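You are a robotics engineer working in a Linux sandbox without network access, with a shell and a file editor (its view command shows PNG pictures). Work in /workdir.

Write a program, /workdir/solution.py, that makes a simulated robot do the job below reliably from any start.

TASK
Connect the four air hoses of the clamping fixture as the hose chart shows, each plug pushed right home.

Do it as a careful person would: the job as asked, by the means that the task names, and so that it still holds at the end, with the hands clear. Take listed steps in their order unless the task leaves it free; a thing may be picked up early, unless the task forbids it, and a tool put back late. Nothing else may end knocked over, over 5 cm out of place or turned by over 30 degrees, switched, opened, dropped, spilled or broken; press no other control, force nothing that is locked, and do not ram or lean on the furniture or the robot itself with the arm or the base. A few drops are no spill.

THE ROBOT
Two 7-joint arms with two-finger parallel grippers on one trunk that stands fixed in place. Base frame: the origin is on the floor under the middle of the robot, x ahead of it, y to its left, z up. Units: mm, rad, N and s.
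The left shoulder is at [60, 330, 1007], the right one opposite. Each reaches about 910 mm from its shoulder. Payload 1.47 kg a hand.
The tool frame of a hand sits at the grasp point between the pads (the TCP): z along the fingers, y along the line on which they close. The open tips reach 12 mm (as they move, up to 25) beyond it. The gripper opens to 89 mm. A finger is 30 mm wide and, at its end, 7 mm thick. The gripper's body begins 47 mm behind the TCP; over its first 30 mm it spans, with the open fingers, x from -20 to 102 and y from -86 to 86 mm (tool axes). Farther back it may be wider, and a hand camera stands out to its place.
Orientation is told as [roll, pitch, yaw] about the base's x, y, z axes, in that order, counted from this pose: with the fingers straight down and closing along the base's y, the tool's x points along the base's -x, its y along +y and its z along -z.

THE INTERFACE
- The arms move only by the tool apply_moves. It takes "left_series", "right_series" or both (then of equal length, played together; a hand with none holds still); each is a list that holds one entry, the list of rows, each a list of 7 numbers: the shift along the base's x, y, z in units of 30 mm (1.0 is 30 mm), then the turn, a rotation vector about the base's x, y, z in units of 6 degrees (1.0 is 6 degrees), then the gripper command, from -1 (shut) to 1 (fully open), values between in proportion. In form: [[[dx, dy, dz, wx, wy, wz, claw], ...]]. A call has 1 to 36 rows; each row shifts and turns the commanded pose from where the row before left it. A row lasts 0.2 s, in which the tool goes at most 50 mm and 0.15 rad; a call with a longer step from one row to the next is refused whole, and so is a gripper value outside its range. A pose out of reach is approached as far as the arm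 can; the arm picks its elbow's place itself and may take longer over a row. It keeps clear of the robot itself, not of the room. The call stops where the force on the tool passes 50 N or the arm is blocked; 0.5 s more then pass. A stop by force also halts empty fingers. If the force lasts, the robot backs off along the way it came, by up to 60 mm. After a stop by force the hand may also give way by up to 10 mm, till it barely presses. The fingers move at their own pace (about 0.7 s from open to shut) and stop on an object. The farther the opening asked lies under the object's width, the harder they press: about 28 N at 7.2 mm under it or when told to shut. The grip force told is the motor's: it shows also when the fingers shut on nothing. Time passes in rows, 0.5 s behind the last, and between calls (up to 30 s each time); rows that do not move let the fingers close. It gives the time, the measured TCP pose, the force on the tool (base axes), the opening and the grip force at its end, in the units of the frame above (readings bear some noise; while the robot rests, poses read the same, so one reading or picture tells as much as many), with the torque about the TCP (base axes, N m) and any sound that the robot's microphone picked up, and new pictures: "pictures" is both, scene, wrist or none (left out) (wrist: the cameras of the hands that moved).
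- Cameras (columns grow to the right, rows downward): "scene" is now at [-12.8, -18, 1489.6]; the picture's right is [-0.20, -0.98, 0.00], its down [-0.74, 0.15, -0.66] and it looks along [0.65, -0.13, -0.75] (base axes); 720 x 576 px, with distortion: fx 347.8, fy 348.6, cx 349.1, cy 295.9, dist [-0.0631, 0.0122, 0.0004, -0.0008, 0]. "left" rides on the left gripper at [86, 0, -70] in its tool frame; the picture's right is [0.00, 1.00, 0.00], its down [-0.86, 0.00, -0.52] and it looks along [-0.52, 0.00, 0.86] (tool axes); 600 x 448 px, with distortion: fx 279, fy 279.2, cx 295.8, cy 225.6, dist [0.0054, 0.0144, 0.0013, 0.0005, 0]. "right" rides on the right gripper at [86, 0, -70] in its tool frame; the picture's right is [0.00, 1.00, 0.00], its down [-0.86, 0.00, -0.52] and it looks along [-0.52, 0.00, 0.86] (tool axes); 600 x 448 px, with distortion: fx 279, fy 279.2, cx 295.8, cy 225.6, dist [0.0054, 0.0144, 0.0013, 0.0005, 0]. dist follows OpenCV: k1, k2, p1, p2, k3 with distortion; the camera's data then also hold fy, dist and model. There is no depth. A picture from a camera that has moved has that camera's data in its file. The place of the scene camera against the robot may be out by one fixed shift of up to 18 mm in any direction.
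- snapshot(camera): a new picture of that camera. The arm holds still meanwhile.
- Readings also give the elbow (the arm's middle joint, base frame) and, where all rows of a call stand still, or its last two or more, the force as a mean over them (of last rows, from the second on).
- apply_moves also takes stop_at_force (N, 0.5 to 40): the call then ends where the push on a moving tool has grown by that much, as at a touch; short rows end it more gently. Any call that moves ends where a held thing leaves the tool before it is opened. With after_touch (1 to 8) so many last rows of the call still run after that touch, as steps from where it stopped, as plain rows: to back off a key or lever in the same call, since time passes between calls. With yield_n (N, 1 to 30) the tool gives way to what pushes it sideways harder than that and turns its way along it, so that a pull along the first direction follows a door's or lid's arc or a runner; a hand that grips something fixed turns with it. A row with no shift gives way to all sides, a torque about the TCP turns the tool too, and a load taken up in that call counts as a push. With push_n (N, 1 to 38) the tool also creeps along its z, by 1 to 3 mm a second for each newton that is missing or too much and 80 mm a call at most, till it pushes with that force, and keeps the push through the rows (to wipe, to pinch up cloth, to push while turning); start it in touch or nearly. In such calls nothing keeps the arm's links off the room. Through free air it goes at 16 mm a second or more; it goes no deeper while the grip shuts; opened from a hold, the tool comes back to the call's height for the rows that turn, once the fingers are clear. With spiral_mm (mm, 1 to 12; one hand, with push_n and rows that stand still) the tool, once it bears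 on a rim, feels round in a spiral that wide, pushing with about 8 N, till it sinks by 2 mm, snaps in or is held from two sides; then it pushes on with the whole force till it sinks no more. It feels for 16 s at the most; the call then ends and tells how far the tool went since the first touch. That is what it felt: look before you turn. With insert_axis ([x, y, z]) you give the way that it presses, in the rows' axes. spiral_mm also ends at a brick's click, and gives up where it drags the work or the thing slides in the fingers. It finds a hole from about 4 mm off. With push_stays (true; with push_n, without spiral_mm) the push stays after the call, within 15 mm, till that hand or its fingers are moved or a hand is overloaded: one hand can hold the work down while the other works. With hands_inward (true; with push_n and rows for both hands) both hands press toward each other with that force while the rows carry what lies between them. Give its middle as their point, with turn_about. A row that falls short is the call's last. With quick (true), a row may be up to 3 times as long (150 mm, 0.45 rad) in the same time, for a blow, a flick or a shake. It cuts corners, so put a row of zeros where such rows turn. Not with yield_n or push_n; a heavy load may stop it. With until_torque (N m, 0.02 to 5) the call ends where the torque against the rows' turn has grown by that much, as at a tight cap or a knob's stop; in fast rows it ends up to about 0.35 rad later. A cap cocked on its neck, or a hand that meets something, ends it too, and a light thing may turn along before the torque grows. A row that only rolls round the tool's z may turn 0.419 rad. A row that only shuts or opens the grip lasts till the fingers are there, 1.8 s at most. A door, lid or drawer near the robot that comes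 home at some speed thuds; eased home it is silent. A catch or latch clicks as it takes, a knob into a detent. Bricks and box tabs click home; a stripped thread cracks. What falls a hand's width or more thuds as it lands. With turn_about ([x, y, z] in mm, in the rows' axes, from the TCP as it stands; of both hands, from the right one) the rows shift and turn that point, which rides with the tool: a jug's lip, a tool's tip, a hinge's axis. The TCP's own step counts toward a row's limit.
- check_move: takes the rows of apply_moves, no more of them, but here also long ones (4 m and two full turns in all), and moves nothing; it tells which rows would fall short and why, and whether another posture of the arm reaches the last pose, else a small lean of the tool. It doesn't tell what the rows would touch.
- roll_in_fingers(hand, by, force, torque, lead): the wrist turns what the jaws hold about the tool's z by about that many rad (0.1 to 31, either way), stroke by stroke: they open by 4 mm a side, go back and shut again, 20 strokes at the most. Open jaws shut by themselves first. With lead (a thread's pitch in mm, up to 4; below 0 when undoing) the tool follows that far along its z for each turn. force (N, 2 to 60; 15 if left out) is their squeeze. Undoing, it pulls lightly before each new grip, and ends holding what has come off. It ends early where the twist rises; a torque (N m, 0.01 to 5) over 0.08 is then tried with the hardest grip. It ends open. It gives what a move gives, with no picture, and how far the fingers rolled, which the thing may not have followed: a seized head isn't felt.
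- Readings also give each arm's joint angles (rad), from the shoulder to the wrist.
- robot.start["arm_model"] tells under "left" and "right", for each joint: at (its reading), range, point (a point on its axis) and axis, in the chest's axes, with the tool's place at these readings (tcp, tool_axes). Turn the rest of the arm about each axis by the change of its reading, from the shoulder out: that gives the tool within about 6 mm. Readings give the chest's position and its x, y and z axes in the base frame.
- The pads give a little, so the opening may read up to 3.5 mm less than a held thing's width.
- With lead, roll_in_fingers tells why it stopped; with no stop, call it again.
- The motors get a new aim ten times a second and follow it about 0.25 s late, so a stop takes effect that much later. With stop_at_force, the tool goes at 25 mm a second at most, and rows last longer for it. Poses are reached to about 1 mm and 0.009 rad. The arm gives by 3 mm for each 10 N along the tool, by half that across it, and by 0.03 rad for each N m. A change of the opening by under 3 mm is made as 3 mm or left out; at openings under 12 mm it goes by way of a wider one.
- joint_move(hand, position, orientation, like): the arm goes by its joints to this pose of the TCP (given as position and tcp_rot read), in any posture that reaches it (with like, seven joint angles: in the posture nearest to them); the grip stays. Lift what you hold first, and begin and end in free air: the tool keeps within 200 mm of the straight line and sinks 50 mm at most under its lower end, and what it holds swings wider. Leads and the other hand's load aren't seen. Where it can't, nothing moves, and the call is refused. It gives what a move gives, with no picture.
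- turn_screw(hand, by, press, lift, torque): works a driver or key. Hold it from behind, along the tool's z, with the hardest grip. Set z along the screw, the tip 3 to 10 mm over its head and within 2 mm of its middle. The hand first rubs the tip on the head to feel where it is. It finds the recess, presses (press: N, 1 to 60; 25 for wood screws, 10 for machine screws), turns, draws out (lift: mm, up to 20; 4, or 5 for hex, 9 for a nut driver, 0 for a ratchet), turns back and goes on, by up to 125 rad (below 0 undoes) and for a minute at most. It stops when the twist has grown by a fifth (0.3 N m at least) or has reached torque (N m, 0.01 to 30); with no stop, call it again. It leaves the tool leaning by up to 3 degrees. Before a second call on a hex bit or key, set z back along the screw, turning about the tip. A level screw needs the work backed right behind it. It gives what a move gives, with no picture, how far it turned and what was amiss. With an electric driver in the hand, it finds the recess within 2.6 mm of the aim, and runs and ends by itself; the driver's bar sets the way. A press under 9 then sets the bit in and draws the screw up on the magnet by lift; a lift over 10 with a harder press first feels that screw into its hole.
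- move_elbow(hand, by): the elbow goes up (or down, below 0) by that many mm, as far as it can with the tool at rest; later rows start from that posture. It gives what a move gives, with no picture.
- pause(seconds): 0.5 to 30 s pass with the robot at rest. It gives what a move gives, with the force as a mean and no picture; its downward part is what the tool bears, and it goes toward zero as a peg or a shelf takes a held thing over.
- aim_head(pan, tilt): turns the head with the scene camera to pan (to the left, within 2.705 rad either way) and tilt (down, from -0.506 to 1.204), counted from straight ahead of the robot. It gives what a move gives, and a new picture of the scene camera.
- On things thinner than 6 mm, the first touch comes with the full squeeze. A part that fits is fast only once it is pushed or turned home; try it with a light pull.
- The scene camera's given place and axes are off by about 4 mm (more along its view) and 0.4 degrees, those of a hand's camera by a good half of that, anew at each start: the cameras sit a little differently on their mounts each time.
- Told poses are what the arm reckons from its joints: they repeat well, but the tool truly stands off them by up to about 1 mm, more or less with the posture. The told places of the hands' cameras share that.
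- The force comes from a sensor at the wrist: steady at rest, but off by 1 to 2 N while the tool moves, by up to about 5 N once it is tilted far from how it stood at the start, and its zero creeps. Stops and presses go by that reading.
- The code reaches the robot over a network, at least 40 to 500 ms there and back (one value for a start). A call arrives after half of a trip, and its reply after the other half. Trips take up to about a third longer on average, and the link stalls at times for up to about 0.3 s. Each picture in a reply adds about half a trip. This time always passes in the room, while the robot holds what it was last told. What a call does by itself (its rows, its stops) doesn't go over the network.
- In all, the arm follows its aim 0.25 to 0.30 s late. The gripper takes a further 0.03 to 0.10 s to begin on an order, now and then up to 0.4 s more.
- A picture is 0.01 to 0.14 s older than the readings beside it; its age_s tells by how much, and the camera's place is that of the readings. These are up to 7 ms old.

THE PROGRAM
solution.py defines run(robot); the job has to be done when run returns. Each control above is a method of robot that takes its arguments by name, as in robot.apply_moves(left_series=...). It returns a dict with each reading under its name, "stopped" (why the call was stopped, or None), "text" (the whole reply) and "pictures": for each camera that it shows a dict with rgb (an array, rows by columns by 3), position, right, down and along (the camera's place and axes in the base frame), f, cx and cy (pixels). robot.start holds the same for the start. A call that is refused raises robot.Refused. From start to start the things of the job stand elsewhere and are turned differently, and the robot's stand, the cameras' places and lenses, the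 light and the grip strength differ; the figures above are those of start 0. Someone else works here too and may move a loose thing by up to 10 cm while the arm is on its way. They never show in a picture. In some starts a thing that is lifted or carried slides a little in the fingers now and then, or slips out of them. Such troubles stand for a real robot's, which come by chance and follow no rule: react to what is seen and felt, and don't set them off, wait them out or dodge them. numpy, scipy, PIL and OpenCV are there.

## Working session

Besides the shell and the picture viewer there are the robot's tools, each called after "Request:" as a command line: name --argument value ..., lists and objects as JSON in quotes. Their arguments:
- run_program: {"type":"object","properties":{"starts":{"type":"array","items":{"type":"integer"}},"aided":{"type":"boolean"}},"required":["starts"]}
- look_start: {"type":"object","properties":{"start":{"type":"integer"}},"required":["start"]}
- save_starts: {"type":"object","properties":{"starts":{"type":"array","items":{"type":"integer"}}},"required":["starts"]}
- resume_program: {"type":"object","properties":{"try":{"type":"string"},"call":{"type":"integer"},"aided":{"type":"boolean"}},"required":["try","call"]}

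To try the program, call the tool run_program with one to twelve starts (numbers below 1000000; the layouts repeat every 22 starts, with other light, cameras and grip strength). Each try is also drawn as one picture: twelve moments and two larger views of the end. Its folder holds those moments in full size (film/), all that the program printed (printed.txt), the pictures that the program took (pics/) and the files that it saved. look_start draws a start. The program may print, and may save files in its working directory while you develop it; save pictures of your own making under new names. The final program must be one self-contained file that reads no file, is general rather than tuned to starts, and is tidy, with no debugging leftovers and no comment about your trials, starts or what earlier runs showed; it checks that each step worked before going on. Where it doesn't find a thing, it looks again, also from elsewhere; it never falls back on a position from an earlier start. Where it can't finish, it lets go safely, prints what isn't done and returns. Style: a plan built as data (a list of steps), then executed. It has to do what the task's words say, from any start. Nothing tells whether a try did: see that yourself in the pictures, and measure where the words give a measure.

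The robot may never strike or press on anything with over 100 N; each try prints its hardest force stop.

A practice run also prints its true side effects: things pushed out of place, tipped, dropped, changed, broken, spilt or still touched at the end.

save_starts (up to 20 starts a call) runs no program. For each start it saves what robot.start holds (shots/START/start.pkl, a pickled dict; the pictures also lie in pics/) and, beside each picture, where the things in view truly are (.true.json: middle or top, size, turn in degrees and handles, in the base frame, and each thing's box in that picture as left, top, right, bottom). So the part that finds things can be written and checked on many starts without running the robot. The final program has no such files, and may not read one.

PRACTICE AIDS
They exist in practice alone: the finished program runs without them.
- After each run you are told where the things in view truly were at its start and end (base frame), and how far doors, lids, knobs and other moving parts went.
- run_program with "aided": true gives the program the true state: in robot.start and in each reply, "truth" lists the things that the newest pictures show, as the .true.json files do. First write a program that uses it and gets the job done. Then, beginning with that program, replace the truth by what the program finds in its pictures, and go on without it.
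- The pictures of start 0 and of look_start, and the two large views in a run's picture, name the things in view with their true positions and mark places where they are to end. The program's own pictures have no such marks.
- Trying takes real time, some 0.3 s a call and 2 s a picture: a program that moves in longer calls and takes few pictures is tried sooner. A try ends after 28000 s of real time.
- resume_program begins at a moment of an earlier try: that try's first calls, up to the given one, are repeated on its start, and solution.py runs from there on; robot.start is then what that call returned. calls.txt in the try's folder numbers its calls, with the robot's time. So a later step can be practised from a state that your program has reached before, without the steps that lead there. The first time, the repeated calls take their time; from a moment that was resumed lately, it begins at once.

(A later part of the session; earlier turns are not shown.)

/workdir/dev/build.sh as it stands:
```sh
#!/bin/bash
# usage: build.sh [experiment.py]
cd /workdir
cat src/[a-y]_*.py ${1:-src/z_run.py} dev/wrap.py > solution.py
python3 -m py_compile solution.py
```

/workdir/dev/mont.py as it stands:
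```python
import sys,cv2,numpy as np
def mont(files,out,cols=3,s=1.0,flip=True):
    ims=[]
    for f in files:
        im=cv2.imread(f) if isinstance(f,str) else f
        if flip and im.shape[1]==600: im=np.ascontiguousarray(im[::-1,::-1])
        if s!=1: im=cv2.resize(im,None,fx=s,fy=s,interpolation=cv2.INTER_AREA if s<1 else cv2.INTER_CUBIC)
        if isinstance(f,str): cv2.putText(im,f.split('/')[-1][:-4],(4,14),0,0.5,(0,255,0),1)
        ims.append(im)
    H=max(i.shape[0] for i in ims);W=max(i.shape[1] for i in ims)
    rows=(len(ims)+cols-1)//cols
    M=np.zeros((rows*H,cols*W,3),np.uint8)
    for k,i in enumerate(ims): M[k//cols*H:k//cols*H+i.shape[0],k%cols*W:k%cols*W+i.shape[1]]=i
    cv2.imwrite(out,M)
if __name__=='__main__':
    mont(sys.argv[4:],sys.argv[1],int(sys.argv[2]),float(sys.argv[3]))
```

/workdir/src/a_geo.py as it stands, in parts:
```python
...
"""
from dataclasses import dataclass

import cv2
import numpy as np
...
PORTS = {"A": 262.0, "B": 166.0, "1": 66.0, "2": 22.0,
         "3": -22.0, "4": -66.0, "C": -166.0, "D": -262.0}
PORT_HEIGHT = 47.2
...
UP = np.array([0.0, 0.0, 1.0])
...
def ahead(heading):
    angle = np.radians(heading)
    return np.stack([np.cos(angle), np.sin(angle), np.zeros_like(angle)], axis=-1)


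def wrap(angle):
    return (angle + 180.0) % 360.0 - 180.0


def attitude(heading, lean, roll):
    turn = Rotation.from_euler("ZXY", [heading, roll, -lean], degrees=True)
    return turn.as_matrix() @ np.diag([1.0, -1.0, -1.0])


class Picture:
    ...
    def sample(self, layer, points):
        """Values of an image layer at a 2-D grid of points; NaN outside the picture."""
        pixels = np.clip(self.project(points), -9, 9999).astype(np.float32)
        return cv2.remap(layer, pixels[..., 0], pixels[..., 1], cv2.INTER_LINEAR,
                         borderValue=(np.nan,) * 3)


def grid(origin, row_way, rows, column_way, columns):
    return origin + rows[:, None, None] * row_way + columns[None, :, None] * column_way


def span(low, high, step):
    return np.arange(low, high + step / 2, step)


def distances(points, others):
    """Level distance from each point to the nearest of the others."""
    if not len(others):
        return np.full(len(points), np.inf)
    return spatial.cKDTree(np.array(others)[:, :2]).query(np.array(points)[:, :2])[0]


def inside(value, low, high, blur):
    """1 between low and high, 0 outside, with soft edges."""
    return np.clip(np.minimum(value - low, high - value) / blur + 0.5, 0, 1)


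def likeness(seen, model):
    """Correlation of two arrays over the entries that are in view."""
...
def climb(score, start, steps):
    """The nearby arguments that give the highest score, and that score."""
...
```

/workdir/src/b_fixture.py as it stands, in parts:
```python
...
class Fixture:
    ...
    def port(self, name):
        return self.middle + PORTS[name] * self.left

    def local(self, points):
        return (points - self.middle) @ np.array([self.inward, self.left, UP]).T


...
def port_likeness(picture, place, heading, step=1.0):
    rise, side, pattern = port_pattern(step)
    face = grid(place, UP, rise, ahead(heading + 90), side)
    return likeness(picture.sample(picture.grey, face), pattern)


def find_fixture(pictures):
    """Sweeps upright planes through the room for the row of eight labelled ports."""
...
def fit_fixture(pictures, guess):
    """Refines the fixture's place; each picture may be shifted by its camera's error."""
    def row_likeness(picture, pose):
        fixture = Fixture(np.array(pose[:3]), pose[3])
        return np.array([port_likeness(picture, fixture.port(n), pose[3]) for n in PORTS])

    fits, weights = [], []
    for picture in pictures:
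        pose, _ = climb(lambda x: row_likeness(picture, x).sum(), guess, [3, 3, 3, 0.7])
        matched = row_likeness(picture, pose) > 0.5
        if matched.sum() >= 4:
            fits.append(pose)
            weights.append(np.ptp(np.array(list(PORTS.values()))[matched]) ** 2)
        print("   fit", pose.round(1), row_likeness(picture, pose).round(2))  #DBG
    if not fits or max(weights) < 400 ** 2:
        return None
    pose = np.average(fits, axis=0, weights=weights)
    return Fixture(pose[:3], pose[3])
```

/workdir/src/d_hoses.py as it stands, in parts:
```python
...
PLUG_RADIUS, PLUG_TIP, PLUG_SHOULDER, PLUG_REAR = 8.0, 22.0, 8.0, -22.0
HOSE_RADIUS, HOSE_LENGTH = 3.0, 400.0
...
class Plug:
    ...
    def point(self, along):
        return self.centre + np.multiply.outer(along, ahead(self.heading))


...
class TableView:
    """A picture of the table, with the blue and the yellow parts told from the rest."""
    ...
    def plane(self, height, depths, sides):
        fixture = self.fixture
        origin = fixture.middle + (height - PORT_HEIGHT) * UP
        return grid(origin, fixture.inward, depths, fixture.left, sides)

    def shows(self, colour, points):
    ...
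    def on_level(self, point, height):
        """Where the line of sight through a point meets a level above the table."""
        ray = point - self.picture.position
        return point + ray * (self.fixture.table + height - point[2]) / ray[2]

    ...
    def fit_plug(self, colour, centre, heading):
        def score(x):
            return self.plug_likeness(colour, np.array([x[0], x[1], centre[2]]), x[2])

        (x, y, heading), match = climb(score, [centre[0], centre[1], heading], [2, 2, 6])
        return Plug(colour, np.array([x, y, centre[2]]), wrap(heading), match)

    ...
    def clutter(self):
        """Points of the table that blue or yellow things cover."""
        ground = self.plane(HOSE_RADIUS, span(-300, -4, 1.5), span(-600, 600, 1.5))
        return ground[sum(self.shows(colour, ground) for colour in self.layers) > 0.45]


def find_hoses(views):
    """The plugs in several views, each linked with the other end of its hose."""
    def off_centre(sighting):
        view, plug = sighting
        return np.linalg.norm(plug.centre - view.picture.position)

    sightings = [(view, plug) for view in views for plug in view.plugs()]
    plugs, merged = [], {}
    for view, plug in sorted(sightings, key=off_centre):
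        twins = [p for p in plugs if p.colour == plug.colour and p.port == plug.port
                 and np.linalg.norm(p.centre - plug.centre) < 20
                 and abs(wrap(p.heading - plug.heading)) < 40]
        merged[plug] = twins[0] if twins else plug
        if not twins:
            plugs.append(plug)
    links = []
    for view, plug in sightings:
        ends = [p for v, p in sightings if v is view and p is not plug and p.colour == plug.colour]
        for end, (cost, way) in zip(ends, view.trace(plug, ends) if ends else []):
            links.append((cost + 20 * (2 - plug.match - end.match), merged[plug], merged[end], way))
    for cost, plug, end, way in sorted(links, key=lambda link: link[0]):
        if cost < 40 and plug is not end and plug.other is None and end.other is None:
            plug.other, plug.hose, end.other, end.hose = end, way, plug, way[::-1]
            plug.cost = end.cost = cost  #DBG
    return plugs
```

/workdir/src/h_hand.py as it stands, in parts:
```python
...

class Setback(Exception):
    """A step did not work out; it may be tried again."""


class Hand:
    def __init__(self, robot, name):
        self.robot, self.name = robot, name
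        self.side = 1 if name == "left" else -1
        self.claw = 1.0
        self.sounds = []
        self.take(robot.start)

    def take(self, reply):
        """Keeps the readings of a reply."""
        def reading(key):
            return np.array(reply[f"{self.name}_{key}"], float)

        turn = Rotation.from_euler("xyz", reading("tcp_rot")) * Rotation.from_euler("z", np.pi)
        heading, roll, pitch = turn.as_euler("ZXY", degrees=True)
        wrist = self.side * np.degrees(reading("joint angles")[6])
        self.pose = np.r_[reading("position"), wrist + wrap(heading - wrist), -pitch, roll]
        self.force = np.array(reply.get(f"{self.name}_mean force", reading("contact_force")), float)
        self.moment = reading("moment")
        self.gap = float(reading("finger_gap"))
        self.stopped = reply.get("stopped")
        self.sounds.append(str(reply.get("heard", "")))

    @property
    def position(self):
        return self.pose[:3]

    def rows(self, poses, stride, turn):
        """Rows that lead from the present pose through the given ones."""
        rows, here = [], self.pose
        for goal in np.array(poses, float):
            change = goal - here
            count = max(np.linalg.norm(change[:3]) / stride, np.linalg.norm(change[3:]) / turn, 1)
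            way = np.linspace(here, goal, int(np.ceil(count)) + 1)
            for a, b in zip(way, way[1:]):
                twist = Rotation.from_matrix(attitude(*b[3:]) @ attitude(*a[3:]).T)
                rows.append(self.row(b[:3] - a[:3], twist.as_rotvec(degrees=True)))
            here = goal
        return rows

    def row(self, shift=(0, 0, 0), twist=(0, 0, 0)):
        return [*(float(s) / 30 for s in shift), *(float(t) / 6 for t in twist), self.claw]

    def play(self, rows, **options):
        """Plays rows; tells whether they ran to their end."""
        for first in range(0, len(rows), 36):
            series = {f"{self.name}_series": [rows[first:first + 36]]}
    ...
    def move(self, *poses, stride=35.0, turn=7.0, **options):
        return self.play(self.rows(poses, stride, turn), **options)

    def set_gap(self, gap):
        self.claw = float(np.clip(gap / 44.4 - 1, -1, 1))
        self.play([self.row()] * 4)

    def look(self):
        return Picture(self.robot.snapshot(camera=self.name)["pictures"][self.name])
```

```bash
cd /workdir; python3 - <<'E'
s=open('src/h_hand.py').read()
s=s.replace('''class Setback(Exception):''','''# The hand, in its own axes.
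FINGER_REACH, FINGER_HALF_WIDTH, FINGER_TIP = 25.2, 15.0, 7.0
OPEN = 88.8


def low_pose(corner, heading, lean):
    """The pose that puts the lowest corner of the finger tips at a point."""
    tilt = attitude(heading, lean, 0)
    return np.r_[corner - tilt @ [-FINGER_HALF_WIDTH, 0, FINGER_REACH], heading, lean, 0]


def shifted(pose, shift):
    return np.r_[pose[:3] + shift, pose[3:]]


def outline(pose, gap):
    """Points that stand out on the hand: finger tips, knuckles, body and camera."""
    finger = [(FINGER_TIP, FINGER_REACH), (14.5, 16), (14.5, -18), (33, -28), (52, -38)]
    points = [(x, gap / 2 + y, z) for y, z in finger for x in (-15, 15)]
    points += [(-28, 52, -47), (28, 52, -47), (102, 20, -52)]
    points += [(x, -y, z) for x, y, z in points]
    return pose[:3] + np.array(points) @ attitude(*pose[3:]).T


class Setback(Exception):''')
s=s.replace("        self.sounds = []\n","        self.camera_error = np.zeros(3)\n")
s=s.replace('''        self.sounds.append(str(reply.get("heard", "")))''','''        self.snapped = "snap" in str(reply.get("heard", ""))''')
s=s[:s.index("    def set_gap(")]+'''    def settle(self):
        self.play([self.row()] * 3)

    def set_gap(self, gap):
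        self.claw = float(np.clip(2 * gap / OPEN - 1, -1, 1))
        self.play([self.row()] * 2)

    def facing(self, pose):
        """The same pose with its heading as near as may be to the middle of the wrist's range."""
        along_arm = np.degrees(np.arctan2(pose[1] - 330 * self.side, pose[0] - 60))
        twist = wrap(pose[3] - along_arm)
        return np.r_[pose[:3], along_arm + twist, pose[4:]], abs(twist)

    def reaches(self, *poses):
        poses, twists = zip(*map(self.facing, poses))
        if max(twists) > 145:
            return False
        reply = self.robot.check_move(**{f"{self.name}_series": [self.rows(poses, 250, 60)]})
        return not reply.get(f"{self.name} hand would fall short")

    def look(self):
        picture = Picture(self.robot.snapshot(camera=self.name)["pictures"][self.name])
        picture.position += attitude(*self.pose[3:]) @ self.camera_error
        return picture

    def gauge_camera(self, picture):
        """Finds how far the camera sits off, from where it shows the shut finger tips."""
        axes = attitude(*self.pose[3:]).T
        tip = self.position + np.array([FINGER_HALF_WIDTH, 0, FINGER_REACH]) @ axes
        along, across = span(-7, 9, 0.5), span(-13, 13, 0.5)
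        clear = 1 - (inside(along, -99, 0, 1)[:, None]
                     * inside(across, -FINGER_TIP, FINGER_TIP, 1)[None, :])
        light = np.minimum(picture.grey, 80)

        def score(x):
            origin = tip + x[0] * axes[2] + x[1] * axes[1]
            return likeness(picture.sample(light, grid(origin, axes[2], along, axes[1], across)), clear)

        guess = max(product(span(-9, 9, 3), span(-6, 6, 3)), key=score)
        (reach, side), match = climb(score, guess, [1, 1])
        if match < 0.8:
            raise Setback(f"the {self.name} camera does not show its fingers")
        sight = (tip - picture.position) @ axes.T
        error = np.array([0, side, reach])
        self.camera_error -= error - sight * (error @ sight) / (sight @ sight)
        say("cam", self.name, self.camera_error, match)  #DBG

'''
open('src/h_hand.py','w').write(s)
s=open('src/a_geo.py').read()
s=s.replace("from dataclasses import dataclass\n","from dataclasses import dataclass\nfrom itertools import permutations, product\n")
open('src/a_geo.py','w').write(s)
s=open('src/b_fixture.py').read()
s=s.replace('''    def local(self, points):
        return (points - self.middle) @ np.array([self.inward, self.left, UP]).T
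''','''    @property
    def axes(self):
        return np.array([self.inward, self.left, UP])

    def local(self, points):
        return (points - self.middle) @ self.axes.T

    def over_table(self, depth, side, height=0.0):
        return self.middle + np.array([depth, side, height - PORT_HEIGHT]) @ self.axes

    def in_the_way(self, points):
        """Whether any of the points lies in the fixture's blocks or in its valves."""
        depth, side, rise = self.local(points).T
        blocks, valves = (depth > -4) & (rise < 36), (depth > 8) & (rise < 64)
        return bool(np.any((blocks | valves) & (np.abs(side) < 390)))
''')
s=s.replace('''        print("   fit", pose.round(1), row_likeness(picture, pose).round(2))  #DBG\n''','')
open('src/b_fixture.py','w').write(s)
s=open('src/d_hoses.py').read()
s=s.replace('''        fixture = self.fixture
        origin = fixture.middle + (height - PORT_HEIGHT) * UP
        return grid(origin, fixture.inward, depths, fixture.left, sides)
''','''        fixture = self.fixture
        return grid(fixture.over_table(0, 0, height), fixture.inward, depths, fixture.left, sides)
''')
s=s.replace("""            plug.cost = end.cost = cost  #DBG
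    return plugs""","""            plug.cost = end.cost = cost  #DBG
    return [plug for plug in plugs if plug.other or plug.port]""")
open('src/d_hoses.py','w').write(s)
E
cat > src/m_job.py <<'E'

# ------------------------------------------------------------------ the job

LEAN = 20.0            # of the fingers toward a plug's tip
GRIP_CORNER = -24.0    # the place of the fingers' lowest corner along a plug
HOVER = 115.0          # height of the finger tips that clears everything on the table
STAND_OFF = 50.0       # of a plug's tip from its port, for the look at both
PLUG_ENTRY = PLUG_TIP - PLUG_SHOULDER


class Job:
    def __init__(self, robot):
        self.hands = [Hand(robot, "left"), Hand(robot, "right")]
        self.fixture = None
        self.chart = None
        self.plugs = None
        self.views = []
        self.mouths = {}
        self.home = set()

    # ---- looking

    def locate(self, attempt):
        """Finds the fixture and reads the chart."""
        back, out = [(0, 0), (60, 90), (-30, 170)][attempt % 3]
        for hand in self.hands:
            hand.move([500 - back, hand.side * (150 + out), 1000, -180 * hand.side, -45, 0])
        pictures = [hand.look() for hand in self.hands]
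        self.fixture = find_fixture(pictures)
        if self.fixture is None:
            raise Setback("the fixture is not in view")
        self.chart = [("1", "B", "blue"), ("2", "A", "yellow"), ("3", "C", "blue"), ("4", "D", "yellow")]
        say(self.fixture)  #DBG
        for hand in self.hands:
            hand.move([430, hand.side * 300, 1050, -180 * hand.side, 0, 0])
            self.park(hand)

    def gauge(self, attempt, hand):
        """Gauges a hand's camera by its fingers, and the table's height by touch."""
        fixture, side = self.fixture, hand.side * (230 - 40 * (attempt % 4))
        hand.set_gap(0)
        hand.move(low_pose(fixture.over_table(-200, side, HOVER), fixture.heading, LEAN))
        picture = hand.look()
        hand.gauge_camera(picture)
        view = TableView(picture, fixture)
        spots = view.plane(0, span(-200, -70, 5), side + span(-100, 100, 5)).reshape(-1, 3)
        room = distances(spots, view.clutter())
        if room.max() < 25:
            raise Setback("no bare spot on the table")
        pose = low_pose(spots[room.argmax()], fixture.heading, LEAN)
        hand.move(shifted(pose, HOVER * UP))
        fixture.middle[2] += self.touch_down(hand, pose, slack=12)
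        say("table", fixture.table)  #DBG
        self.lift_off(hand)

    def survey(self, attempt):
        """All plugs and hoses; looks anew if any was touched, and from elsewhere if need be."""
        if self.plugs is None:
            depth, side = [(0, 0), (-25, 60), (20, -40), (-15, 120)][attempt % 4]
            self.views = []
            for hand in self.hands:
                hand.claw = 1.0
                place = self.fixture.over_table(depth - 250, hand.side * (200 + side), 360)
                hand.move(np.r_[place, self.fixture.heading, LEAN, 0])
                self.views.append(TableView(hand.look(), self.fixture))
            self.plugs = find_hoses(self.views)
            note_survey(self)  #DBG
        return self.plugs

    def plug_for(self, port, plugs):
        """The plug that is in this port or is to go into it."""
        seated = {plug.port: plug for plug in plugs if plug.port}
        if port in seated:
            return seated[port]
        first, second, colour = next(line for line in self.chart if port in line[:2])
        partner = seated.get(second if port == first else first)
        if partner:
            if partner.other is None or partner.other.port:
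                raise Setback(f"the hose from port {partner.port} shows no free end")
            return partner.other
        lines = [line for line in self.chart
                 if line[2] == colour and not any(name in seated for name in line[:2])]
        loose = [p for p in plugs if p.colour == colour and not p.port and not p.other.port]
        choices = [{name: end for line, plug in zip(lines, ends)
                    for name, end in zip(line, (plug, plug.other))}
                   for ends in permutations(loose, len(lines))
                   if not any(plug.other in ends for plug in ends)]
        if not choices:
            raise Setback(f"a loose {colour} hose is not in view")
        return min(choices, key=lambda choice: sum(
            np.sum((plug.centre - self.fixture.port(name)) ** 2)
            for name, plug in choice.items()))[port]

    # ---- moving

    def park(self, hand):
        hand.move([400, hand.side * 470, 1050, 0, LEAN, 0])

    def choose_hand(self, *poses):
        """The hand that suits these poses, with the other one out of its way."""
        side = np.mean([pose[1] for pose in poses])
        for hand in sorted(self.hands, key=lambda hand: -hand.side * side):
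            if hand.reaches(shifted(poses[0], HOVER * UP), *poses):
                self.park(next(other for other in self.hands if other is not hand))
                return hand
        return None

    def touch_down(self, hand, pose, slack=3.5):
        """Lowers the finger tips onto the table; tells how far above the pose they met it."""
        self.plugs = None
        hand.move(shifted(pose, (18 + slack) * UP), stride=25)
        for force in (3, 6):
            hand.move(shifted(pose, -(3 + slack) * UP), stride=2.5, stop_at_force=force)
            height = hand.position[2] - pose[2]
            say("touch", height, hand.force, hand.stopped)  #DBG
            if hand.stopped and height < slack:
                hand.move(shifted(pose, (height + 0.8) * UP))
                return height
        raise Setback("the fingers did not come down on the table")

    def lift_off(self, hand):
        rise = self.fixture.table + HOVER + 30 - hand.position[2]
        hand.move(shifted(hand.pose, max(rise, 0) * UP), stride=20)

    def carry(self, hand, *poses):
        """Moves what is held, minding a hose that snags and a plug that slips out."""
        width = hand.gap
        if not hand.move(*poses, stride=10, turn=5, stop_at_force=12) or hand.gap < width - 3:
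            say("carry", hand.stopped, hand.gap, hand.force)  #DBG
            raise Setback("the hose caught or slipped out of the fingers")

    def let_go(self):
        """Puts down whatever is held, and raises both hands."""
        self.plugs = None
        for hand in self.hands:
            if hand.claw == -1 and hand.gap > 3:
                depth = self.fixture.local(hand.position)[0]
                away = shifted(hand.pose, min(-130 - depth, 0) * self.fixture.inward)
                hand.move(away, stride=5, stop_at_force=25)
                low = np.r_[hand.position[:2], self.fixture.table + 20, hand.pose[3:]]
                hand.move(low, stride=4, stop_at_force=4)
                hand.set_gap(hand.gap + 10)
            if self.fixture:
                self.lift_off(hand)

    # ---- making a plug free to be gripped

    def grip_pose(self, plug):
        corner = plug.point(GRIP_CORNER)
        return low_pose(np.r_[corner[:2], self.fixture.table], plug.heading, LEAN)

    def near_fixture(self, plug):
        return self.fixture.in_the_way(outline(self.grip_pose(plug), 34))

    def rake(self, plug):
        """Draws a hose away from the fixture with the tips of the shut fingers."""
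        fixture = self.fixture
        depths, sides, _ = fixture.local(plug.hose).T
        taken = [PORTS[p.port] for p in self.plugs if p.port]
        places = [i for i in range(4, len(depths) - 8) if depths[i] < -26
                  and all(abs(sides[i] - side) > 45 for side in taken)]
        if not places:
            raise Setback("no room behind the hose for the fingers")
        i = min(places, key=lambda i: 6 * i + 8 * max(depths[i] + 36, 0))
        start = low_pose(fixture.over_table(min(depths[i] + 12, -24), sides[i]), fixture.heading, 50)
        pull = np.clip(fixture.local(plug.centre)[0] + 125, 50, 110)
        hand = self.choose_hand(start)
        if hand is None:
            raise Setback("the hose is out of reach")
        say("rake", hand.name, i, depths[i], sides[i], pull)  #DBG
        hand.set_gap(0)
        hand.move(shifted(start, HOVER * UP))
        self.touch_down(hand, start, slack=8)
        hand.move(shifted(hand.pose, -pull * fixture.inward), stride=5, stop_at_force=12)
        hand.move(shifted(hand.pose, 12 * fixture.inward), shifted(hand.pose, [0, 0, 30]), stride=10)
        self.lift_off(hand)

    def surroundings(self, plug):
        """Points of the table that are covered by other things than this plug's hose."""
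        view = min(self.views, key=lambda v: np.linalg.norm(v.picture.position - plug.centre))
        points = view.clutter()
        body = np.vstack([end.point(span(-20, 8, 4)) for end in (plug, plug.other)])
        body = [view.on_level(point, HOSE_RADIUS) for point in body]
        foreign = (distances(points, plug.hose) > 8) & (distances(points, body) > 14)
        tips = [p.point(span(0, PLUG_TIP, 4)) for p in self.plugs if p is not plug]
        return np.vstack([points[foreign], *tips])

    def drag(self, plug, attempt):
        """Takes a plug by its hose and lays it where it has room; False if it finds no hold."""
        fixture, hose, others = self.fixture, plug.hose, self.surroundings(plug)
        holds = []
        for i in range(4, 30):
            run = hose[i - 2] - hose[i + 2]
            heading = (np.degrees(np.arctan2(run[1], run[0])) + 90) % 180 - 90
            corner = hose[i] - FINGER_HALF_WIDTH * ahead(heading) - HOSE_RADIUS * UP
            gap = min(2 * (distances(hose[i - 3:i + 4], others).min() - 9), 28)
            pose = low_pose(corner, heading, 0)
            if gap >= 14 and not fixture.in_the_way(outline(pose, gap + 6)):
                holds.append((6 * i - 4 * gap, i, pose, gap))
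        if not holds:
            return False
        _, i, pose, gap = min(holds, key=lambda hold: hold[0])
        end = np.vstack([plug.point(span(PLUG_REAR, PLUG_TIP, 4)), hose[:4]]) - hose[i]
        moves = []
        for way, far, turn in product(span(0, 330, 30), (40, 70, 100), (0, -30, 30, -60, 60)):
            spot = hose[i] + far * ahead(way)
            laid = spot + Rotation.from_euler("z", turn, degrees=True).apply(end)
            depths, sides, _ = fixture.local(np.vstack([laid, spot])).T
            taut = np.linalg.norm(spot - hose[-1]) > HOSE_LENGTH - 6 * i - 50
            if (-245 < depths.min() and depths.max() < -80 and np.abs(sides).max() < 460
                    and not (taut and plug.other.port)):
                backward = max(abs(wrap(plug.heading + turn - fixture.heading)) - 110, 0)
                room = min(distances(laid, others).min(), 40)
                moves.append((room - far / 15 - abs(turn) / 6 - backward, spot - hose[i], turn))
        if not moves:
            return False
        moves.sort(key=lambda move: -move[0])
        _, shift, turn = moves[min(attempt // 3, len(moves) - 1)]
        goal = pose + np.r_[shift, turn, 0, 0]
        hand = self.choose_hand(pose, goal)
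        if hand is None:
            return False
        say("drag", hand.name, i, gap, fixture.local(hose[i]), shift, turn)  #DBG
        hand.set_gap(gap)
        hand.move(shifted(pose, HOVER * UP))
        self.touch_down(hand, pose)
        hand.set_gap(0)
        if not 3 < hand.gap < 9:
            raise Setback("the fingers missed the hose")
        self.carry(hand, shifted(pose, 30 * UP), shifted(goal, 30 * UP))
        hand.move(shifted(goal, 2 * UP), stride=4, stop_at_force=4)
        hand.set_gap(20)
        self.lift_off(hand)
        return True

    def make_free(self, plug, attempt):
        near = self.near_fixture(plug)
        if not self.drag(plug, attempt):
            if not near:
                raise Setback("the hose offers no hold")
            self.rake(plug)
        raise Setback("the plug had to be " + ("drawn from the fixture" if near else "laid free"))

    def clear_front(self, attempt, port):
        """Gets the plug for a port away from the fixture, before other hoses hang over it."""
        plug = self.plug_for(port, self.survey(attempt))
        if not plug.port and self.near_fixture(plug):
            self.make_free(plug, attempt)

    # ---- picking

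    def finger_room(self, view, plug, neighbours):
        """How far from the plug's axis the outsides of the fingers may come down."""
        axes = np.array([ahead(plug.heading), ahead(plug.heading + 90)])
        a, b = ((view.clutter() - plug.centre) @ axes.T).T
        limits = [np.abs(b[(a > GRIP_CORNER - 5) & (a < -4) & (np.abs(b) > 11.5)]), [99]]
        for other in neighbours:
            along = span(PLUG_REAR, PLUG_TIP, 2)
            a, b = ((other.point(along) - plug.centre) @ axes.T).T
            radius = np.where(along <= PLUG_SHOULDER, PLUG_RADIUS + 7, 6)
            limits.append((np.abs(b) - radius)[(a > GRIP_CORNER - 14) & (a < 10)])
        return np.concatenate(limits).min()

    def pick(self, hand, plug, attempt):
        """Grips a plug by its sleeve, after a look from straight above."""
        hand.move(hand.facing(shifted(self.grip_pose(plug), HOVER * UP - 38 * ahead(plug.heading)))[0])
        view = TableView(hand.look(), self.fixture)
        seen = view.fit_plug(plug.colour, plug.centre, plug.heading)
        if (seen.match < 0.65 or np.linalg.norm(seen.centre - plug.centre) > 14
                or abs(wrap(seen.heading - plug.heading)) > 25):
            raise Setback("the plug is no longer where it was seen")
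        room = self.finger_room(view, seen, [p for p in self.plugs if p is not plug])
        note_pick(self, view, plug, seen, room)  #DBG
        gap = min(2 * (room - FINGER_TIP - 1), 30)
        if gap < 20 or self.near_fixture(seen):
            self.make_free(plug, attempt)
        pose = hand.facing(self.grip_pose(seen))[0]
        hand.set_gap(gap)
        hand.move(shifted(pose, HOVER * UP))
        height = self.touch_down(hand, pose)
        hand.set_gap(0)
        say("grip", hand.gap)  #DBG
        if not 13 < hand.gap < 18.5:
            raise Setback("the fingers did not close on the plug")
        return hand.position[2] + PORT_HEIGHT - PLUG_RADIUS

    # ---- plugging in

    def port_pose(self, port, stand_off):
        """The pose that holds a gripped plug's tip so far in front of a port."""
        fixture = self.fixture
        corner = (fixture.port(port) - (stand_off + PLUG_TIP - GRIP_CORNER) * fixture.inward
                  - PLUG_RADIUS * UP)
        return low_pose(corner, fixture.heading, LEAN)

    def find_mouth(self, picture, port):
        fixture = self.fixture

        def score(x):
            place = fixture.port(port) + x[0] * fixture.inward + x[1] * fixture.left
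            return port_likeness(picture, place, fixture.heading, 0.5)

        guess = max(product(span(-8, 8, 1), span(-8, 8, 2)), key=score)
        (depth, side), match = climb(score, guess, [1, 1])
        say("mouth", port, depth, side, match)  #DBG
        if match < 0.55:
            raise Setback(f"port {port} is not in view")
        return fixture.port(port) + depth * fixture.inward + side * fixture.left

    def aim(self, hand, colour, port):
        """Looks at plug and port together; gives the pose that sets the tip on the mouth."""
        fixture, picture = self.fixture, hand.look()
        self.mouths[port] = mouth = self.find_mouth(picture, port)
        corner = hand.position - low_pose(np.zeros(3), *hand.pose[3:5])[:3]
        expected = corner - GRIP_CORNER * fixture.inward + PLUG_RADIUS * UP
        held = TableView(picture, fixture).fit_plug(colour, expected, fixture.heading)
        slide, side, _ = fixture.axes @ (held.centre - expected)
        note_held(self, hand, held, slide, side)  #DBG
        if held.match < 0.6 or not -2.5 < slide < 6 or abs(side) > 2:
            raise Setback("the plug has shifted in the fingers")
        shift = mouth - held.centre - PLUG_TIP * fixture.inward
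        return shifted(hand.pose, [shift[0], shift[1], 0])

    def depth(self, hand, at_mouth):
        return (hand.position - at_mouth[:3]) @ self.fixture.inward

    def enter(self, hand, at_mouth):
        """Feels for the bore with light pushes, up and down from the aim if they meet the rim."""
        fixture = self.fixture
        for side, rise in [(0, 0), (0, 2.5), (0, -2.5), (0, 5), (2.5, 0), (-2.5, 0), (0, -5), (0, 7.5)]:
            line = shifted(at_mouth, side * fixture.left + rise * UP)
            hand.move(shifted(hand.pose, -max(self.depth(hand, at_mouth) + 5, 0) * fixture.inward),
                      shifted(line, -5 * fixture.inward), stride=8)
            hand.move(shifted(line, -4 * fixture.inward))
            hand.settle()
            rest = hand.force, hand.moment
            hand.move(shifted(line, 16 * fixture.inward), stride=1.2, stop_at_force=8)
            say("enter", side, rise, self.depth(hand, at_mouth), hand.force - rest[0], hand.stopped, true_tip(self, hand))  #DBG
            if self.depth(hand, at_mouth) > 3:
                return rest
        raise Setback("the plug does not find the bore")

    def press(self, hand, bore, rest, room):
        """Pushes till the plug snaps home, steering so that it is not bent in the bore."""
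        axes, start = self.fixture.axes, hand.position
        lead, steer = np.zeros(3), np.zeros(3)
        for _ in range(40):
            step = 2 * (lead / lead[0] if lead[0] > 3 else np.array([1.0, 0, 0])) + steer
            before = hand.position
            hand.play([hand.row(step @ axes / 2)] * 2 + [hand.row()] * 2)
            lead += step - axes @ (hand.position - before)
            force, lever = axes @ (hand.force - rest[0]), axes @ (bore - hand.position) / 1000
            bending = axes @ (hand.moment - rest[1]) - np.cross(lever, force)
            steer = np.clip([0, 0.5 * force[1], 0.4 * bending[1] / lever[0]], -3, 3)
            gone = (hand.position - start) @ axes[0]
            note_press(gone, force, bending, lead, hand)  #DBG
            if hand.snapped or hand.stopped or -force[0] > 36 or gone > room:
                break
        snapped = hand.snapped
        if not hand.stopped:
            hand.play([hand.row(-lead @ axes / 4)] * 4)
        return snapped

    def shortfall(self, hand, colour, port):
        """Lets go and looks from above how far the plug stands out of its home place."""
        fixture = self.fixture
        hand.set_gap(30)
        self.lift_off(hand)
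        hand.move(shifted(self.port_pose(port, 30), 70 * UP))
        picture = hand.look()
        home = self.mouths.get(port, fixture.port(port)) - PLUG_SHOULDER * fixture.inward
        seen = TableView(picture, fixture).fit_plug(colour, home, fixture.heading)
        short, side, _ = fixture.axes @ (home - seen.centre)
        say("short", short, side, seen.match, true_tip(self, hand, port))  #DBG
        if seen.match < 0.6 or abs(side) > 4 or short > 12:
            raise Setback(f"the plug did not stay in port {port}")
        return short, seen

    def push_from_behind(self, hand, plug, port, short):
        """Presses a plug home by the back of its sleeve, the fingers round the hose."""
        fixture = self.fixture
        corner = plug.point(PLUG_REAR - 34) - 18 * UP
        pose = low_pose(corner, fixture.heading, 12)
        hand.set_gap(26)
        hand.move(shifted(pose, 60 * UP))
        hand.move(pose, stride=5, stop_at_force=10)
        hand.set_gap(7)
        hand.settle()
        return self.press(hand, fixture.port(port) + 5 * fixture.inward,
                          (hand.force, hand.moment), short + 12)

    def connect(self, attempt, port, colour):
        """Puts the right plug into a port and sees that it is home."""
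        fixture = self.fixture
        plug = self.plug_for(port, self.survey(attempt))
        if plug.port and port in self.home:
            return
        self.home.discard(port)
        deepest = self.port_pose(port, -PLUG_ENTRY - 25)
        snapped = False
        if plug.port:
            hand = self.choose_hand(deepest)
        else:
            hand = None if self.near_fixture(plug) else self.choose_hand(self.grip_pose(plug), deepest)
            if hand is None:
                self.make_free(plug, attempt)
            level = self.pick(hand, plug, attempt)
            ready = self.port_pose(port, STAND_OFF)
            ready[2] = level
            self.carry(hand, shifted(hand.pose, 65 * UP), shifted(ready, 26 * UP), ready)
            at_mouth = self.aim(hand, colour, port)
            rest = self.enter(hand, at_mouth)
            snapped = hand.snapped or self.press(hand, self.mouths[port] + 5 * fixture.inward, rest,
                                                 PLUG_ENTRY + 2 - self.depth(hand, at_mouth))
            say("pressed", snapped, self.depth(hand, at_mouth))  #DBG
            if not snapped and self.depth(hand, at_mouth) < 6:
                raise Setback("the plug jams in the mouth of the port")
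        self.plugs = None
        short, seen = self.shortfall(hand, colour, port)
        if short > (3.5 if snapped else 1.0):
            snapped = self.push_from_behind(hand, seen, port, short)
            short, seen = self.shortfall(hand, colour, port)
            if short > (3.5 if snapped else 2.0):
                raise Setback(f"the plug in port {port} is not home")
        self.home.add(port)

E
cat > src/z_run.py <<'E'

def carry_out(job, plan, attempts):
    """Runs the steps in turn, each till it works; gives back those that did not."""
    failed = []
    for step in plan:
        title, action, arguments = step
        for attempt in range(attempts):
            try:
                action(attempt, *arguments)
                print(f"{title}: done")
                break
            except Setback as setback:
                print(f"{title}: {setback}")
                job.let_go()
        else:
            failed.append(step)
    return failed


def run(robot):
    job = Job(robot)
    preparation = [("find fixture and chart", job.locate, ())]
    preparation += [(f"gauge the {hand.name} hand", job.gauge, (hand,)) for hand in job.hands]
    if carry_out(job, preparation, 4):
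        return
    order = sorted(job.chart, key=lambda line: -abs(PORTS[line[0]]))
    plan = [(f"make room for plug {valve}", job.clear_front, (valve,)) for valve, _, _ in order]
    plan += [(f"{colour} plug into port {valve}", job.connect, (valve, colour)) for valve, _, colour in order]
    order = sorted(job.chart, key=lambda line: abs(PORTS[line[1]]))
    plan += [(f"{colour} plug into port {port}", job.connect, (port, colour)) for _, port, colour in order]
    carry_out(job, plan, 5)
    job.survey(0)
    for hand in job.hands:
        job.park(hand)
E
cat > dev/wrap.py <<'E'


# ---- development logging only
import pickle as _pk, traceback as _tb, builtins as _bi
np.set_printoptions(suppress=True,precision=1,linewidth=200)
_LOG=open('dbg.txt','w')
def _f(a): return '%.2f'%a if isinstance(a,float) else str(a)
def say(*a): _LOG.write('  [%d] '%len(ROBOT.log)+' '.join(map(_f,a))+'\n'); _LOG.flush()
def print(*a):
    _LOG.write(' '.join(map(str,a))+'\n'); _LOG.flush()
    if not str(a[0]).endswith('done'): _bi.print(*a)
_N=[0]
def _save(tag,im):
    cv2.imwrite('%03d_%s.png'%(len(ROBOT.log),tag),im)
def _bgr(a): return np.clip(np.nan_to_num(a),0,255).astype(np.uint8)[:,:,::-1].copy()
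def note_survey(job):
    f,plugs,s=job.fixture,job.plugs,1.8
    g=job.views[0].plane(4,span(-310,50,s)[::-1],span(-540,540,s)[::-1])
    a,b=[v.picture.sample(v.picture.rgb,g) for v in job.views]
    w=np.zeros(a.shape[:2],bool); w[:,:a.shape[1]//2]=True
    im=_bgr(np.where(w[...,None],a,b))
    def px(p): q=f.local(p); return (int(round((540-q[1])/s)),int(round((50-q[0])/s)))
    for i,p in enumerate(plugs):
        if p.other is not None and plugs.index(p.other)>i:
            cv2.polylines(im,[np.array([px(q) for q in p.hose])],False,[(0,0,255),(0,130,0),(255,0,255),(0,0,0),(255,255,255)][sum(1 for k,q in enumerate(plugs[:i]) if q.other is not None and plugs.index(q.other)>k)%5],1)
        cv2.arrowedLine(im,px(p.point(-22)),px(p.point(22)),(0,255,0) if p.other else (0,0,255),1,tipLength=.2)
    cv2.putText(im,str(len(ROBOT.log)),(4,16),0,.5,(0,255,0),1)
    _save('survey',im)
    def nm(p): return (p.port or '(%d,%d,%d)'%(*f.local(p.centre)[:2],p.heading))+':%d'%(p.match*100)
    say('survey',' | '.join('%s %s-%s c%d'%(p.colour[0],nm(p),nm(p.other) if p.other else '?',getattr(p,'cost',-1)) for i,p in enumerate(plugs) if p.other is None or plugs.index(p.other)>i))
    _pk.dump((f.middle,f.heading,[h.camera_error for h in job.hands]),open('fixture.pkl','wb'))
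def _true(p):
    T=[t for t in ROBOT.truth or [] if 'plug' in t['name']]
    return min(T,key=lambda t:np.linalg.norm(np.array(t['centre'])-p)) if T else None
def note_pick(job,view,plug,seen,room):
    t=_true(seen.centre); R=np.array([ahead(seen.heading),ahead(seen.heading+90),UP])
    say('hover',job.fixture.local(seen.centre)[:2],seen.heading,'m',seen.match,'vs survey',R@(seen.centre-plug.centre),'room',room,*(('true-seen',R@(t['centre']-seen.centre),t['tilt']) if t else ()))
def note_held(job,hand,held,slide,side):
    t=_true(held.centre)
    say('held slide',slide,'side',side,'head',held.heading,'m',held.match,'gap',hand.gap,*(('true-seen',t['centre']-held.centre,'z',t['centre'][2],t['tilt']) if t else ()))
def true_tip(job,hand,port=None):
    t=_true(job.fixture.port(port) if port else hand.position+[20,0,-20])
    return (t['centre'],t['tilt']) if t else ''
def note_press(gone,force,bending,lead,hand):
    say('     press %.1f'%gone,force,'M %.2f %.2f'%tuple(bending[1:]),lead,'SNAP' if hand.snapped else '',hand.stopped or '')
class _Proxy:
    def __init__(s, r):
        s._r=r; s.start=r.start; s.Refused=r.Refused; s.log=[]; s.truth=r.start.get('truth')
    def __getattr__(s, name):
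        f=getattr(s._r,name)
        def call(**kw):
            rep=f(**kw)
            if rep.get('truth'): s.truth=rep['truth']
            s.log.append((name,kw,{k:v for k,v in rep.items() if k not in('pictures','text')}))
            if rep.get('heard') and 'snap' not in str(rep['heard']): say('HEARD',rep['heard'])
            if rep.get('stopped') and 'stop_at_force' not in kw: say('STOPPED',rep['stopped'])
            return rep
        return call
_run=run
def run(robot):
    global ROBOT
    ROBOT=p=_Proxy(robot)
    try: _run(p)
    except Exception: print(_tb.format_exc())
    finally: _pk.dump(p.log,open('log.pkl','wb'))
E
dev/build.sh
```

```text
(no output)
```

Request:
run_program --starts '[0]' --aided true

```text
start 0: the program ran to its end; ended at 810 s after 456 calls; force stops 0; side effects: none; picture: runs/021_start0/film.png
truly, at the start (base frame, mm): blue air hose middle [601.0, -53.0, 743.0]; blue hose plug middle [595.0, 167.0, 748.0], turned -178.0 degrees; blue hose plug middle [607.0, -273.0, 748.0], turned 1.0 degrees; yellow air hose middle [536.0, 71.0, 743.0]; yellow hose plug middle [538.0, 291.0, 748.0], turned -1.0 degrees; yellow hose plug middle [533.0, -149.0, 748.0], turned 180.0 degrees; blue air hose middle [492.0, -313.0, 743.0]; blue hose plug middle [497.0, -93.0, 748.0], turned 179.0 degrees; blue hose plug middle [488.0, -533.0, 748.0], turned -1.0 degrees; yellow air hose middle [553.0, -184.0, 743.0]; yellow hose plug middle [591.0, 32.0, 748.0], turned -10.0 degrees; yellow hose plug middle [515.0, -401.0, 748.0], turned 171.0 degrees
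truly, at the end (base frame, mm): blue air hose middle [477.0, 39.0, 732.0]; blue hose plug middle [675.0, 45.0, 787.0], turned -90.0 degrees; blue hose plug middle [384.0, 29.0, 576.0], turned -140.0 degrees; yellow air hose middle [528.0, 13.0, 759.0]; yellow hose plug middle [675.0, 143.0, 787.0], turned -93.0 degrees; yellow hose plug middle [468.0, -191.0, 748.0], turned 175.0 degrees; blue air hose middle [565.0, -222.0, 763.0]; blue hose plug middle [674.0, -142.0, 787.0], turned -85.0 degrees; blue hose plug middle [675.0, -285.0, 787.0], turned -96.0 degrees; yellow air hose middle [547.0, -237.0, 762.0]; yellow hose plug middle [520.0, -28.0, 748.0], turned 176.0 degrees; yellow hose plug middle [674.0, -382.0, 786.0], turned -78.0 degrees
blue plug into port 1: the plug has shifted in the fingers
blue plug into port 1: the plug had to be laid free
blue plug into port 1: the plug has shifted in the fingers
blue plug into port 1: the plug had to be laid free
blue plug into port 1: the plug had to be laid free
yellow plug into port 4: the plug is no longer where it was seen
yellow plug into port 4: a loose yellow hose is not in view
yellow plug into port 4: the plug is no longer where it was seen
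yellow plug into port 4: a loose yellow hose is not in view
yellow plug into port 4: the plug is no longer where it was seen
yellow plug into port 2: a loose yellow hose is not in view
yellow plug into port 2: the plug had to be laid free
yellow plug into port 2: the hose offers no hold
yellow plug into port 2: a loose yellow hose is not in view
yellow plug into port 2: the plug had to be laid free
```

```bash
cd /workdir; grep -v "press -\?[0-9]" runs/021_start0/dbg.txt | cut -c1-230 | head -90; python3 dev/mont.py tmp/a.png 3 1 runs/021_start0/*_survey.png
```

```text
  [4] Fixture(middle=array([ 682.1, -123.2,  784.8]), heading=np.float64(0.3313569342826375))
find fixture and chart: done
  [11] cam left [1.4 3.3 1. ] 0.85
  [14] touch 1.42 [-0.2  0.1  0.8] stopped in row 13 (left hand): the force on the tool changed by as much as was asked; the commanded pose now lies on the row's line, as far along as the tool got
  [15] table 738.99
gauge the left hand: done
  [19] cam right [0.8 1.7 0.6] 0.89
  [22] touch 0.40 [ 0.1 -0.1  1.3] stopped in row 14 (right hand): the force on the tool changed by as much as was asked; the commanded pose now lies on the row's line, as far along as the tool got
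  [23] table 739.39
gauge the right hand: done
  [28] survey y (-164,-273,-100):95-(-89,154,80):88 c5 | b (-72,-146,-87):96-(-85,289,91):97 c2 | b (-182,32,89):96-(-191,-405,-90):98 c1 | y (-146,-21,-90):92-(-141,413,90):91 c4
make room for plug 1: done
make room for plug 4: done
make room for plug 2: done
make room for plug 3: done
  [32] hover [ -74.8 -152.3] -88.18 m 0.98 vs survey [ 5.3 -2.   0. ] room 71.48 true-seen [-3.  -1.1  0.6] 90
  [36] touch 0.80 [-0.1  0.3  0.8] stopped in row 11 (right hand): the force on the tool changed by as much as was asked; the commanded pose now lies on the row's line, as far along as the tool got
  [38] grip 16.00
  [40] mouth 1 2.76 4.27 0.89
  [40] held slide 1.39 side 0.75 head 2.74 m 0.59 gap 16.00 true-seen [-3.5 -0.8 -0.9] z 787.00 91
blue plug into port 1: the plug has shifted in the fingers
  [49] survey y (-188,-263,-107):96-(-137,166,94):83 c6 | b (-192,-406,-91):98-(-182,33,89):96 c1 | b (-67,356,47):98-(-108,61,-11):95 c3
  [53] hover [-107.1   59.4] -10.51 m 0.97 vs survey [ 1.8 -1.5  0. ] room 11.76 true-seen [-2.4 -1.1  0.6] 89
  [55] drag right 10 22.50 [-187.6   74.8  -44.2] [-50.  -86.6   0. ] -60
  [59] touch 1.01 [0.2 0.2 0.9] stopped in row 11 (right hand): the force on the tool changed by as much as was asked; the commanded pose now lies on the row's line, as far along as the tool got
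blue plug into port 1: the plug had to be laid free
  [71] survey y (-138,161,94):71-(-188,-263,-106):95 c7 | b (-219,-87,-79):97-(-102,312,58):98 c5 | b (-182,32,87):97-(-192,-405,-90):98 c2 | y (-149,-8,120):68-(-140,413,89):90 c24
  [75] hover [-221.   -92.1] -79.28 m 0.98 vs survey [ 4.6 -1.9  0. ] room 37.19 true-seen [-2.8 -1.2  0.6] 90
  [79] touch 0.70 [0.2 0.3 0.8] stopped in row 11 (right hand): the force on the tool changed by as much as was asked; the commanded pose now lies on the row's line, as far along as the tool got
  [81] grip 15.60
  [83] mouth 1 2.57 4.35 0.89
  [83] held slide 0.08 side 0.00 head 0.72 m 0.56 gap 15.60 true-seen [-3.4 -0.4 -1.3] z 786.00 90
blue plug into port 1: the plug has shifted in the fingers
  [92] survey b (-192,-406,-91):98-(-182,34,87):96 c2 | b (-99,317,39):97-(-111,68,5):91 c4 | y (-141,413,89):93-(-149,-20,-104):68 c11
  [96] hover [-110.9   66.8] 6.34 m 0.96 vs survey [ 0.6 -2.   0. ] room 11.59 true-seen [-1.9 -0.8  0.6] 89
  [98] drag right 16 28 [-226.4   62.8  -44.2] [  0. 100.   0.] 60
  [102] touch 0.51 [0.  0.6 0.9] stopped in row 11 (right hand): the force on the tool changed by as much as was asked; the commanded pose now lies on the row's line, as far along as the tool got
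blue plug into port 1: the plug had to be laid free
  [114] survey b (-124,218,31):95-(-106,318,1):96 c8 | y (-147,178,98):79-(-185,-257,-103):96 c8 | y (-141,414,89):91-(-150,-19,-102):71 c18 | b (-192,-408,-90):98-(-182,29,88):98 c1
  [118] hover [-123.7  217.6] 30.80 m 0.96 vs survey [-0.1 -1.   0. ] room -5.04 true-seen [-0.8  0.9  0.6] 90
  [120] drag left 11 28 [-198.3  171.5  -44.2] [-40.   0.   0.] 30
  [124] touch 0.41 [0.1 0.  0.5] stopped in row 10 (left hand): the force on the tool changed by as much as was asked; the commanded pose now lies on the row's line, as far along as the tool got
blue plug into port 1: the plug had to be laid free
  [136] survey b (-168,200,29):97-(-110,323,7):96 c4 | y (-144,172,92):70-(-186,-256,-103):95 c8 | b (-181,29,88):97-(-192,-407,-91):98 c1 | y (-150,-19,-101):70-(-141,413,89):90 c11
yellow plug into port 4: the plug is no longer where it was seen
  [146] survey b (-169,201,30):97-(-110,324,6):96 c4 | b (-192,-408,-90):98-(-182,29,88):98 c2
yellow plug into port 4: a loose yellow hose is not in view
  [152] survey y (-144,171,92):70-(-186,-256,-103):96 c8 | b (-168,200,30):97-(-110,323,7):94 c5 | b (-182,30,88):97-(-191,-407,-90):97 c2 | y (-150,-18,-103):69-(-141,413,89):90 c11
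yellow plug into port 4: the plug is no longer where it was seen
  [162] survey b (-192,-408,-90):98-(-181,31,88):98 c2 | b (-109,324,6):96-(-168,201,30):97 c4 | y (-141,414,90):92-(-149,-17,-101):69 c13
yellow plug into port 4: a loose yellow hose is not in view
  [168] survey b (-168,200,30):97-(-110,323,6):96 c4 | y (-186,-256,-103):95-(-145,173,93):71 c8 | b (-182,30,88):97-(-191,-408,-90):98 c2 | y (-150,-19,-102):69-(-141,413,89):91 c10
yellow plug into port 4: the plug is no longer where it was seen
  [178] survey b (-169,199,30):97-(-110,323,6):96 c4 | y (-186,-256,-103):96-(-146,177,96):70 c7 | b (-192,-408,-90):98-(-182,30,88):98 c2
yellow plug into port 2: a loose yellow hose is not in view
  [184] survey y (-186,-255,-102):93-(-144,157,-50):65 c20 | b (-169,201,30):97-(-110,324,6):96 c4 | b (-192,-408,-90):98-(-182,31,88):96 c2 | y (-141,414,90):92-(-150,-5,116):70 c23
  [188] hover [-155.7   -8.9] 118.23 m 0.66 vs survey [-1.   5.9  0. ] room 11.96 true-seen [-15.8   4.5   0.6] 90
  [190] drag left 24 19.59 [-161.3  116.2  -44.2] [-20.  -34.6   0. ] -30
  [194] touch 0.51 [ 0.2 -0.1  0.6] stopped in row 10 (left hand): the force on the tool changed by as much as was asked; the commanded pose now lies on the row's line, as far along as the tool got
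yellow plug into port 2: the plug had to be laid free
  [206] survey y (-144,173,90):76-(-185,-257,-103):96 c6 | b (-176,192,26):97-(-102,316,1):95 c4 | y (-173,-53,-77):93-(-123,377,82):91 c5 | b (-177,30,84):85-(-191,-408,-90):97 c8
  [210] hover [-174.7  -58.2] -76.89 m 0.92 vs survey [ 4.2 -2.6  0. ] room 11.58 true-seen [-2.8 -1.2  0.6] 87
yellow plug into port 2: the hose offers no hold
  [216] survey b (-192,-408,-89):98-(-177,32,84):80 c9 | y (-123,377,82):94-(-173,-54,-78):94 c6 | b (-101,317,3):96-(-177,194,26):96 c5
yellow plug into port 2: a loose yellow hose is not in view
  [222] survey b (-177,193,26):97-(-102,316,1):96 c4 | y (-186,-256,-103):96-(-145,178,91):78 c6 | y (-173,-53,-77):95-(-124,377,82):92 c5 | b (-177,30,83):83-(-191,-408,-90):98 c9
  [226] hover [-175.   -58.1] -77.36 m 0.92 vs survey [ 4.2 -2.7  0. ] room 11.55 true-seen [-2.6 -0.9  0.6] 87
  [228] drag right 22 28 [-174.7   93.9  -44.2] [-60.6 -35.    0. ] 0
  [232] touch 0.41 [0.  0.1 0.8] stopped in row 11 (right hand): the force on the tool changed by as much as was asked; the commanded pose now lies on the row's line, as far along as the tool got
yellow plug into port 2: the plug had to be laid free
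  [244] survey b (-202,169,10):97-(-125,262,-17):95 c8 | y (-146,175,94):91-(-186,-257,-103):96 c4 | b (-180,30,84):96-(-191,-408,-89):98 c2
  [248] hover [-184.1   30.9] 84.72 m 0.98 vs survey [0.3 3.8 0. ] room 30.10 true-seen [-1.6 -1.3  0.6] 90
  [252] touch 0.70 [ 0.5 -0.3  1. ] stopped in row 11 (right hand): the force on the tool changed by as much as was asked; the commanded pose now lies on the row's line, as far along as the tool got
  [254] grip 16.00
  [256] mouth 3 2.21 4.30 0.90
  [256] held slide 0.69 side 1.30 head 5.31 m 0.80 gap 16.00 true-seen [-3.2 -1.9 -0.8] z 787.00 90
  [260] enter 0 0 7.51 [ 1.9  0.3 -1.1] stopped in row 14 (right hand): the force on the tool changed by as much as was asked; the commanded pose now lies on the row's line, as far along as the tool got ([667.0, -142.0, 787.0], 91
  [274] pressed True 17.41
  [278] short 0.16 -0.37 0.95 ([674.0, -142.0, 786.0], 92)
blue plug into port 3: done
  [282] survey b (-202,169,10):97-(-125,263,-17):96 c7 | y (-184,-257,-103):96-(-145,176,94):95 c8 | y (-208,-87,-77):97-(-144,333,76):95 c5 | b (-200,-361,-93):98-3:95 c3
  [286] hover [-125.3  261.4] -17.98 m 0.96 vs survey [ 0.7 -1.6  0. ] room 39.88 true-seen [-1.7  1.1  0.6] 88
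  [290] touch 0.20 [ 0.4 -0.1  0.2] stopped in row 12 (left hand): the force on the tool changed by as much as was asked; the commanded pose now lies on the row's line, as far along as the tool got
  [292] grip 15.60
  [294] mouth B 1.64 1.56 0.82
  [294] held slide 2.84 side -1.57 head -0.16 m 0.79 gap 15.60 true-seen [-3.9  1.3 -0.4] z 787.00 87
  [298] enter 0 0 6.02 [-0.3 -0.2  0.2] stopped in row 12 (left hand): the force on the tool changed by as much as was asked; the commanded pose now lies on the row's line, as far along as the tool got ([663.0, 45.0, 788.0], 87)
  [310] pressed True 17.62
  [314] short -0.99 0.10 0.96 ([675.0, 45.0, 787.0], 89)
blue plug into port B: done
```

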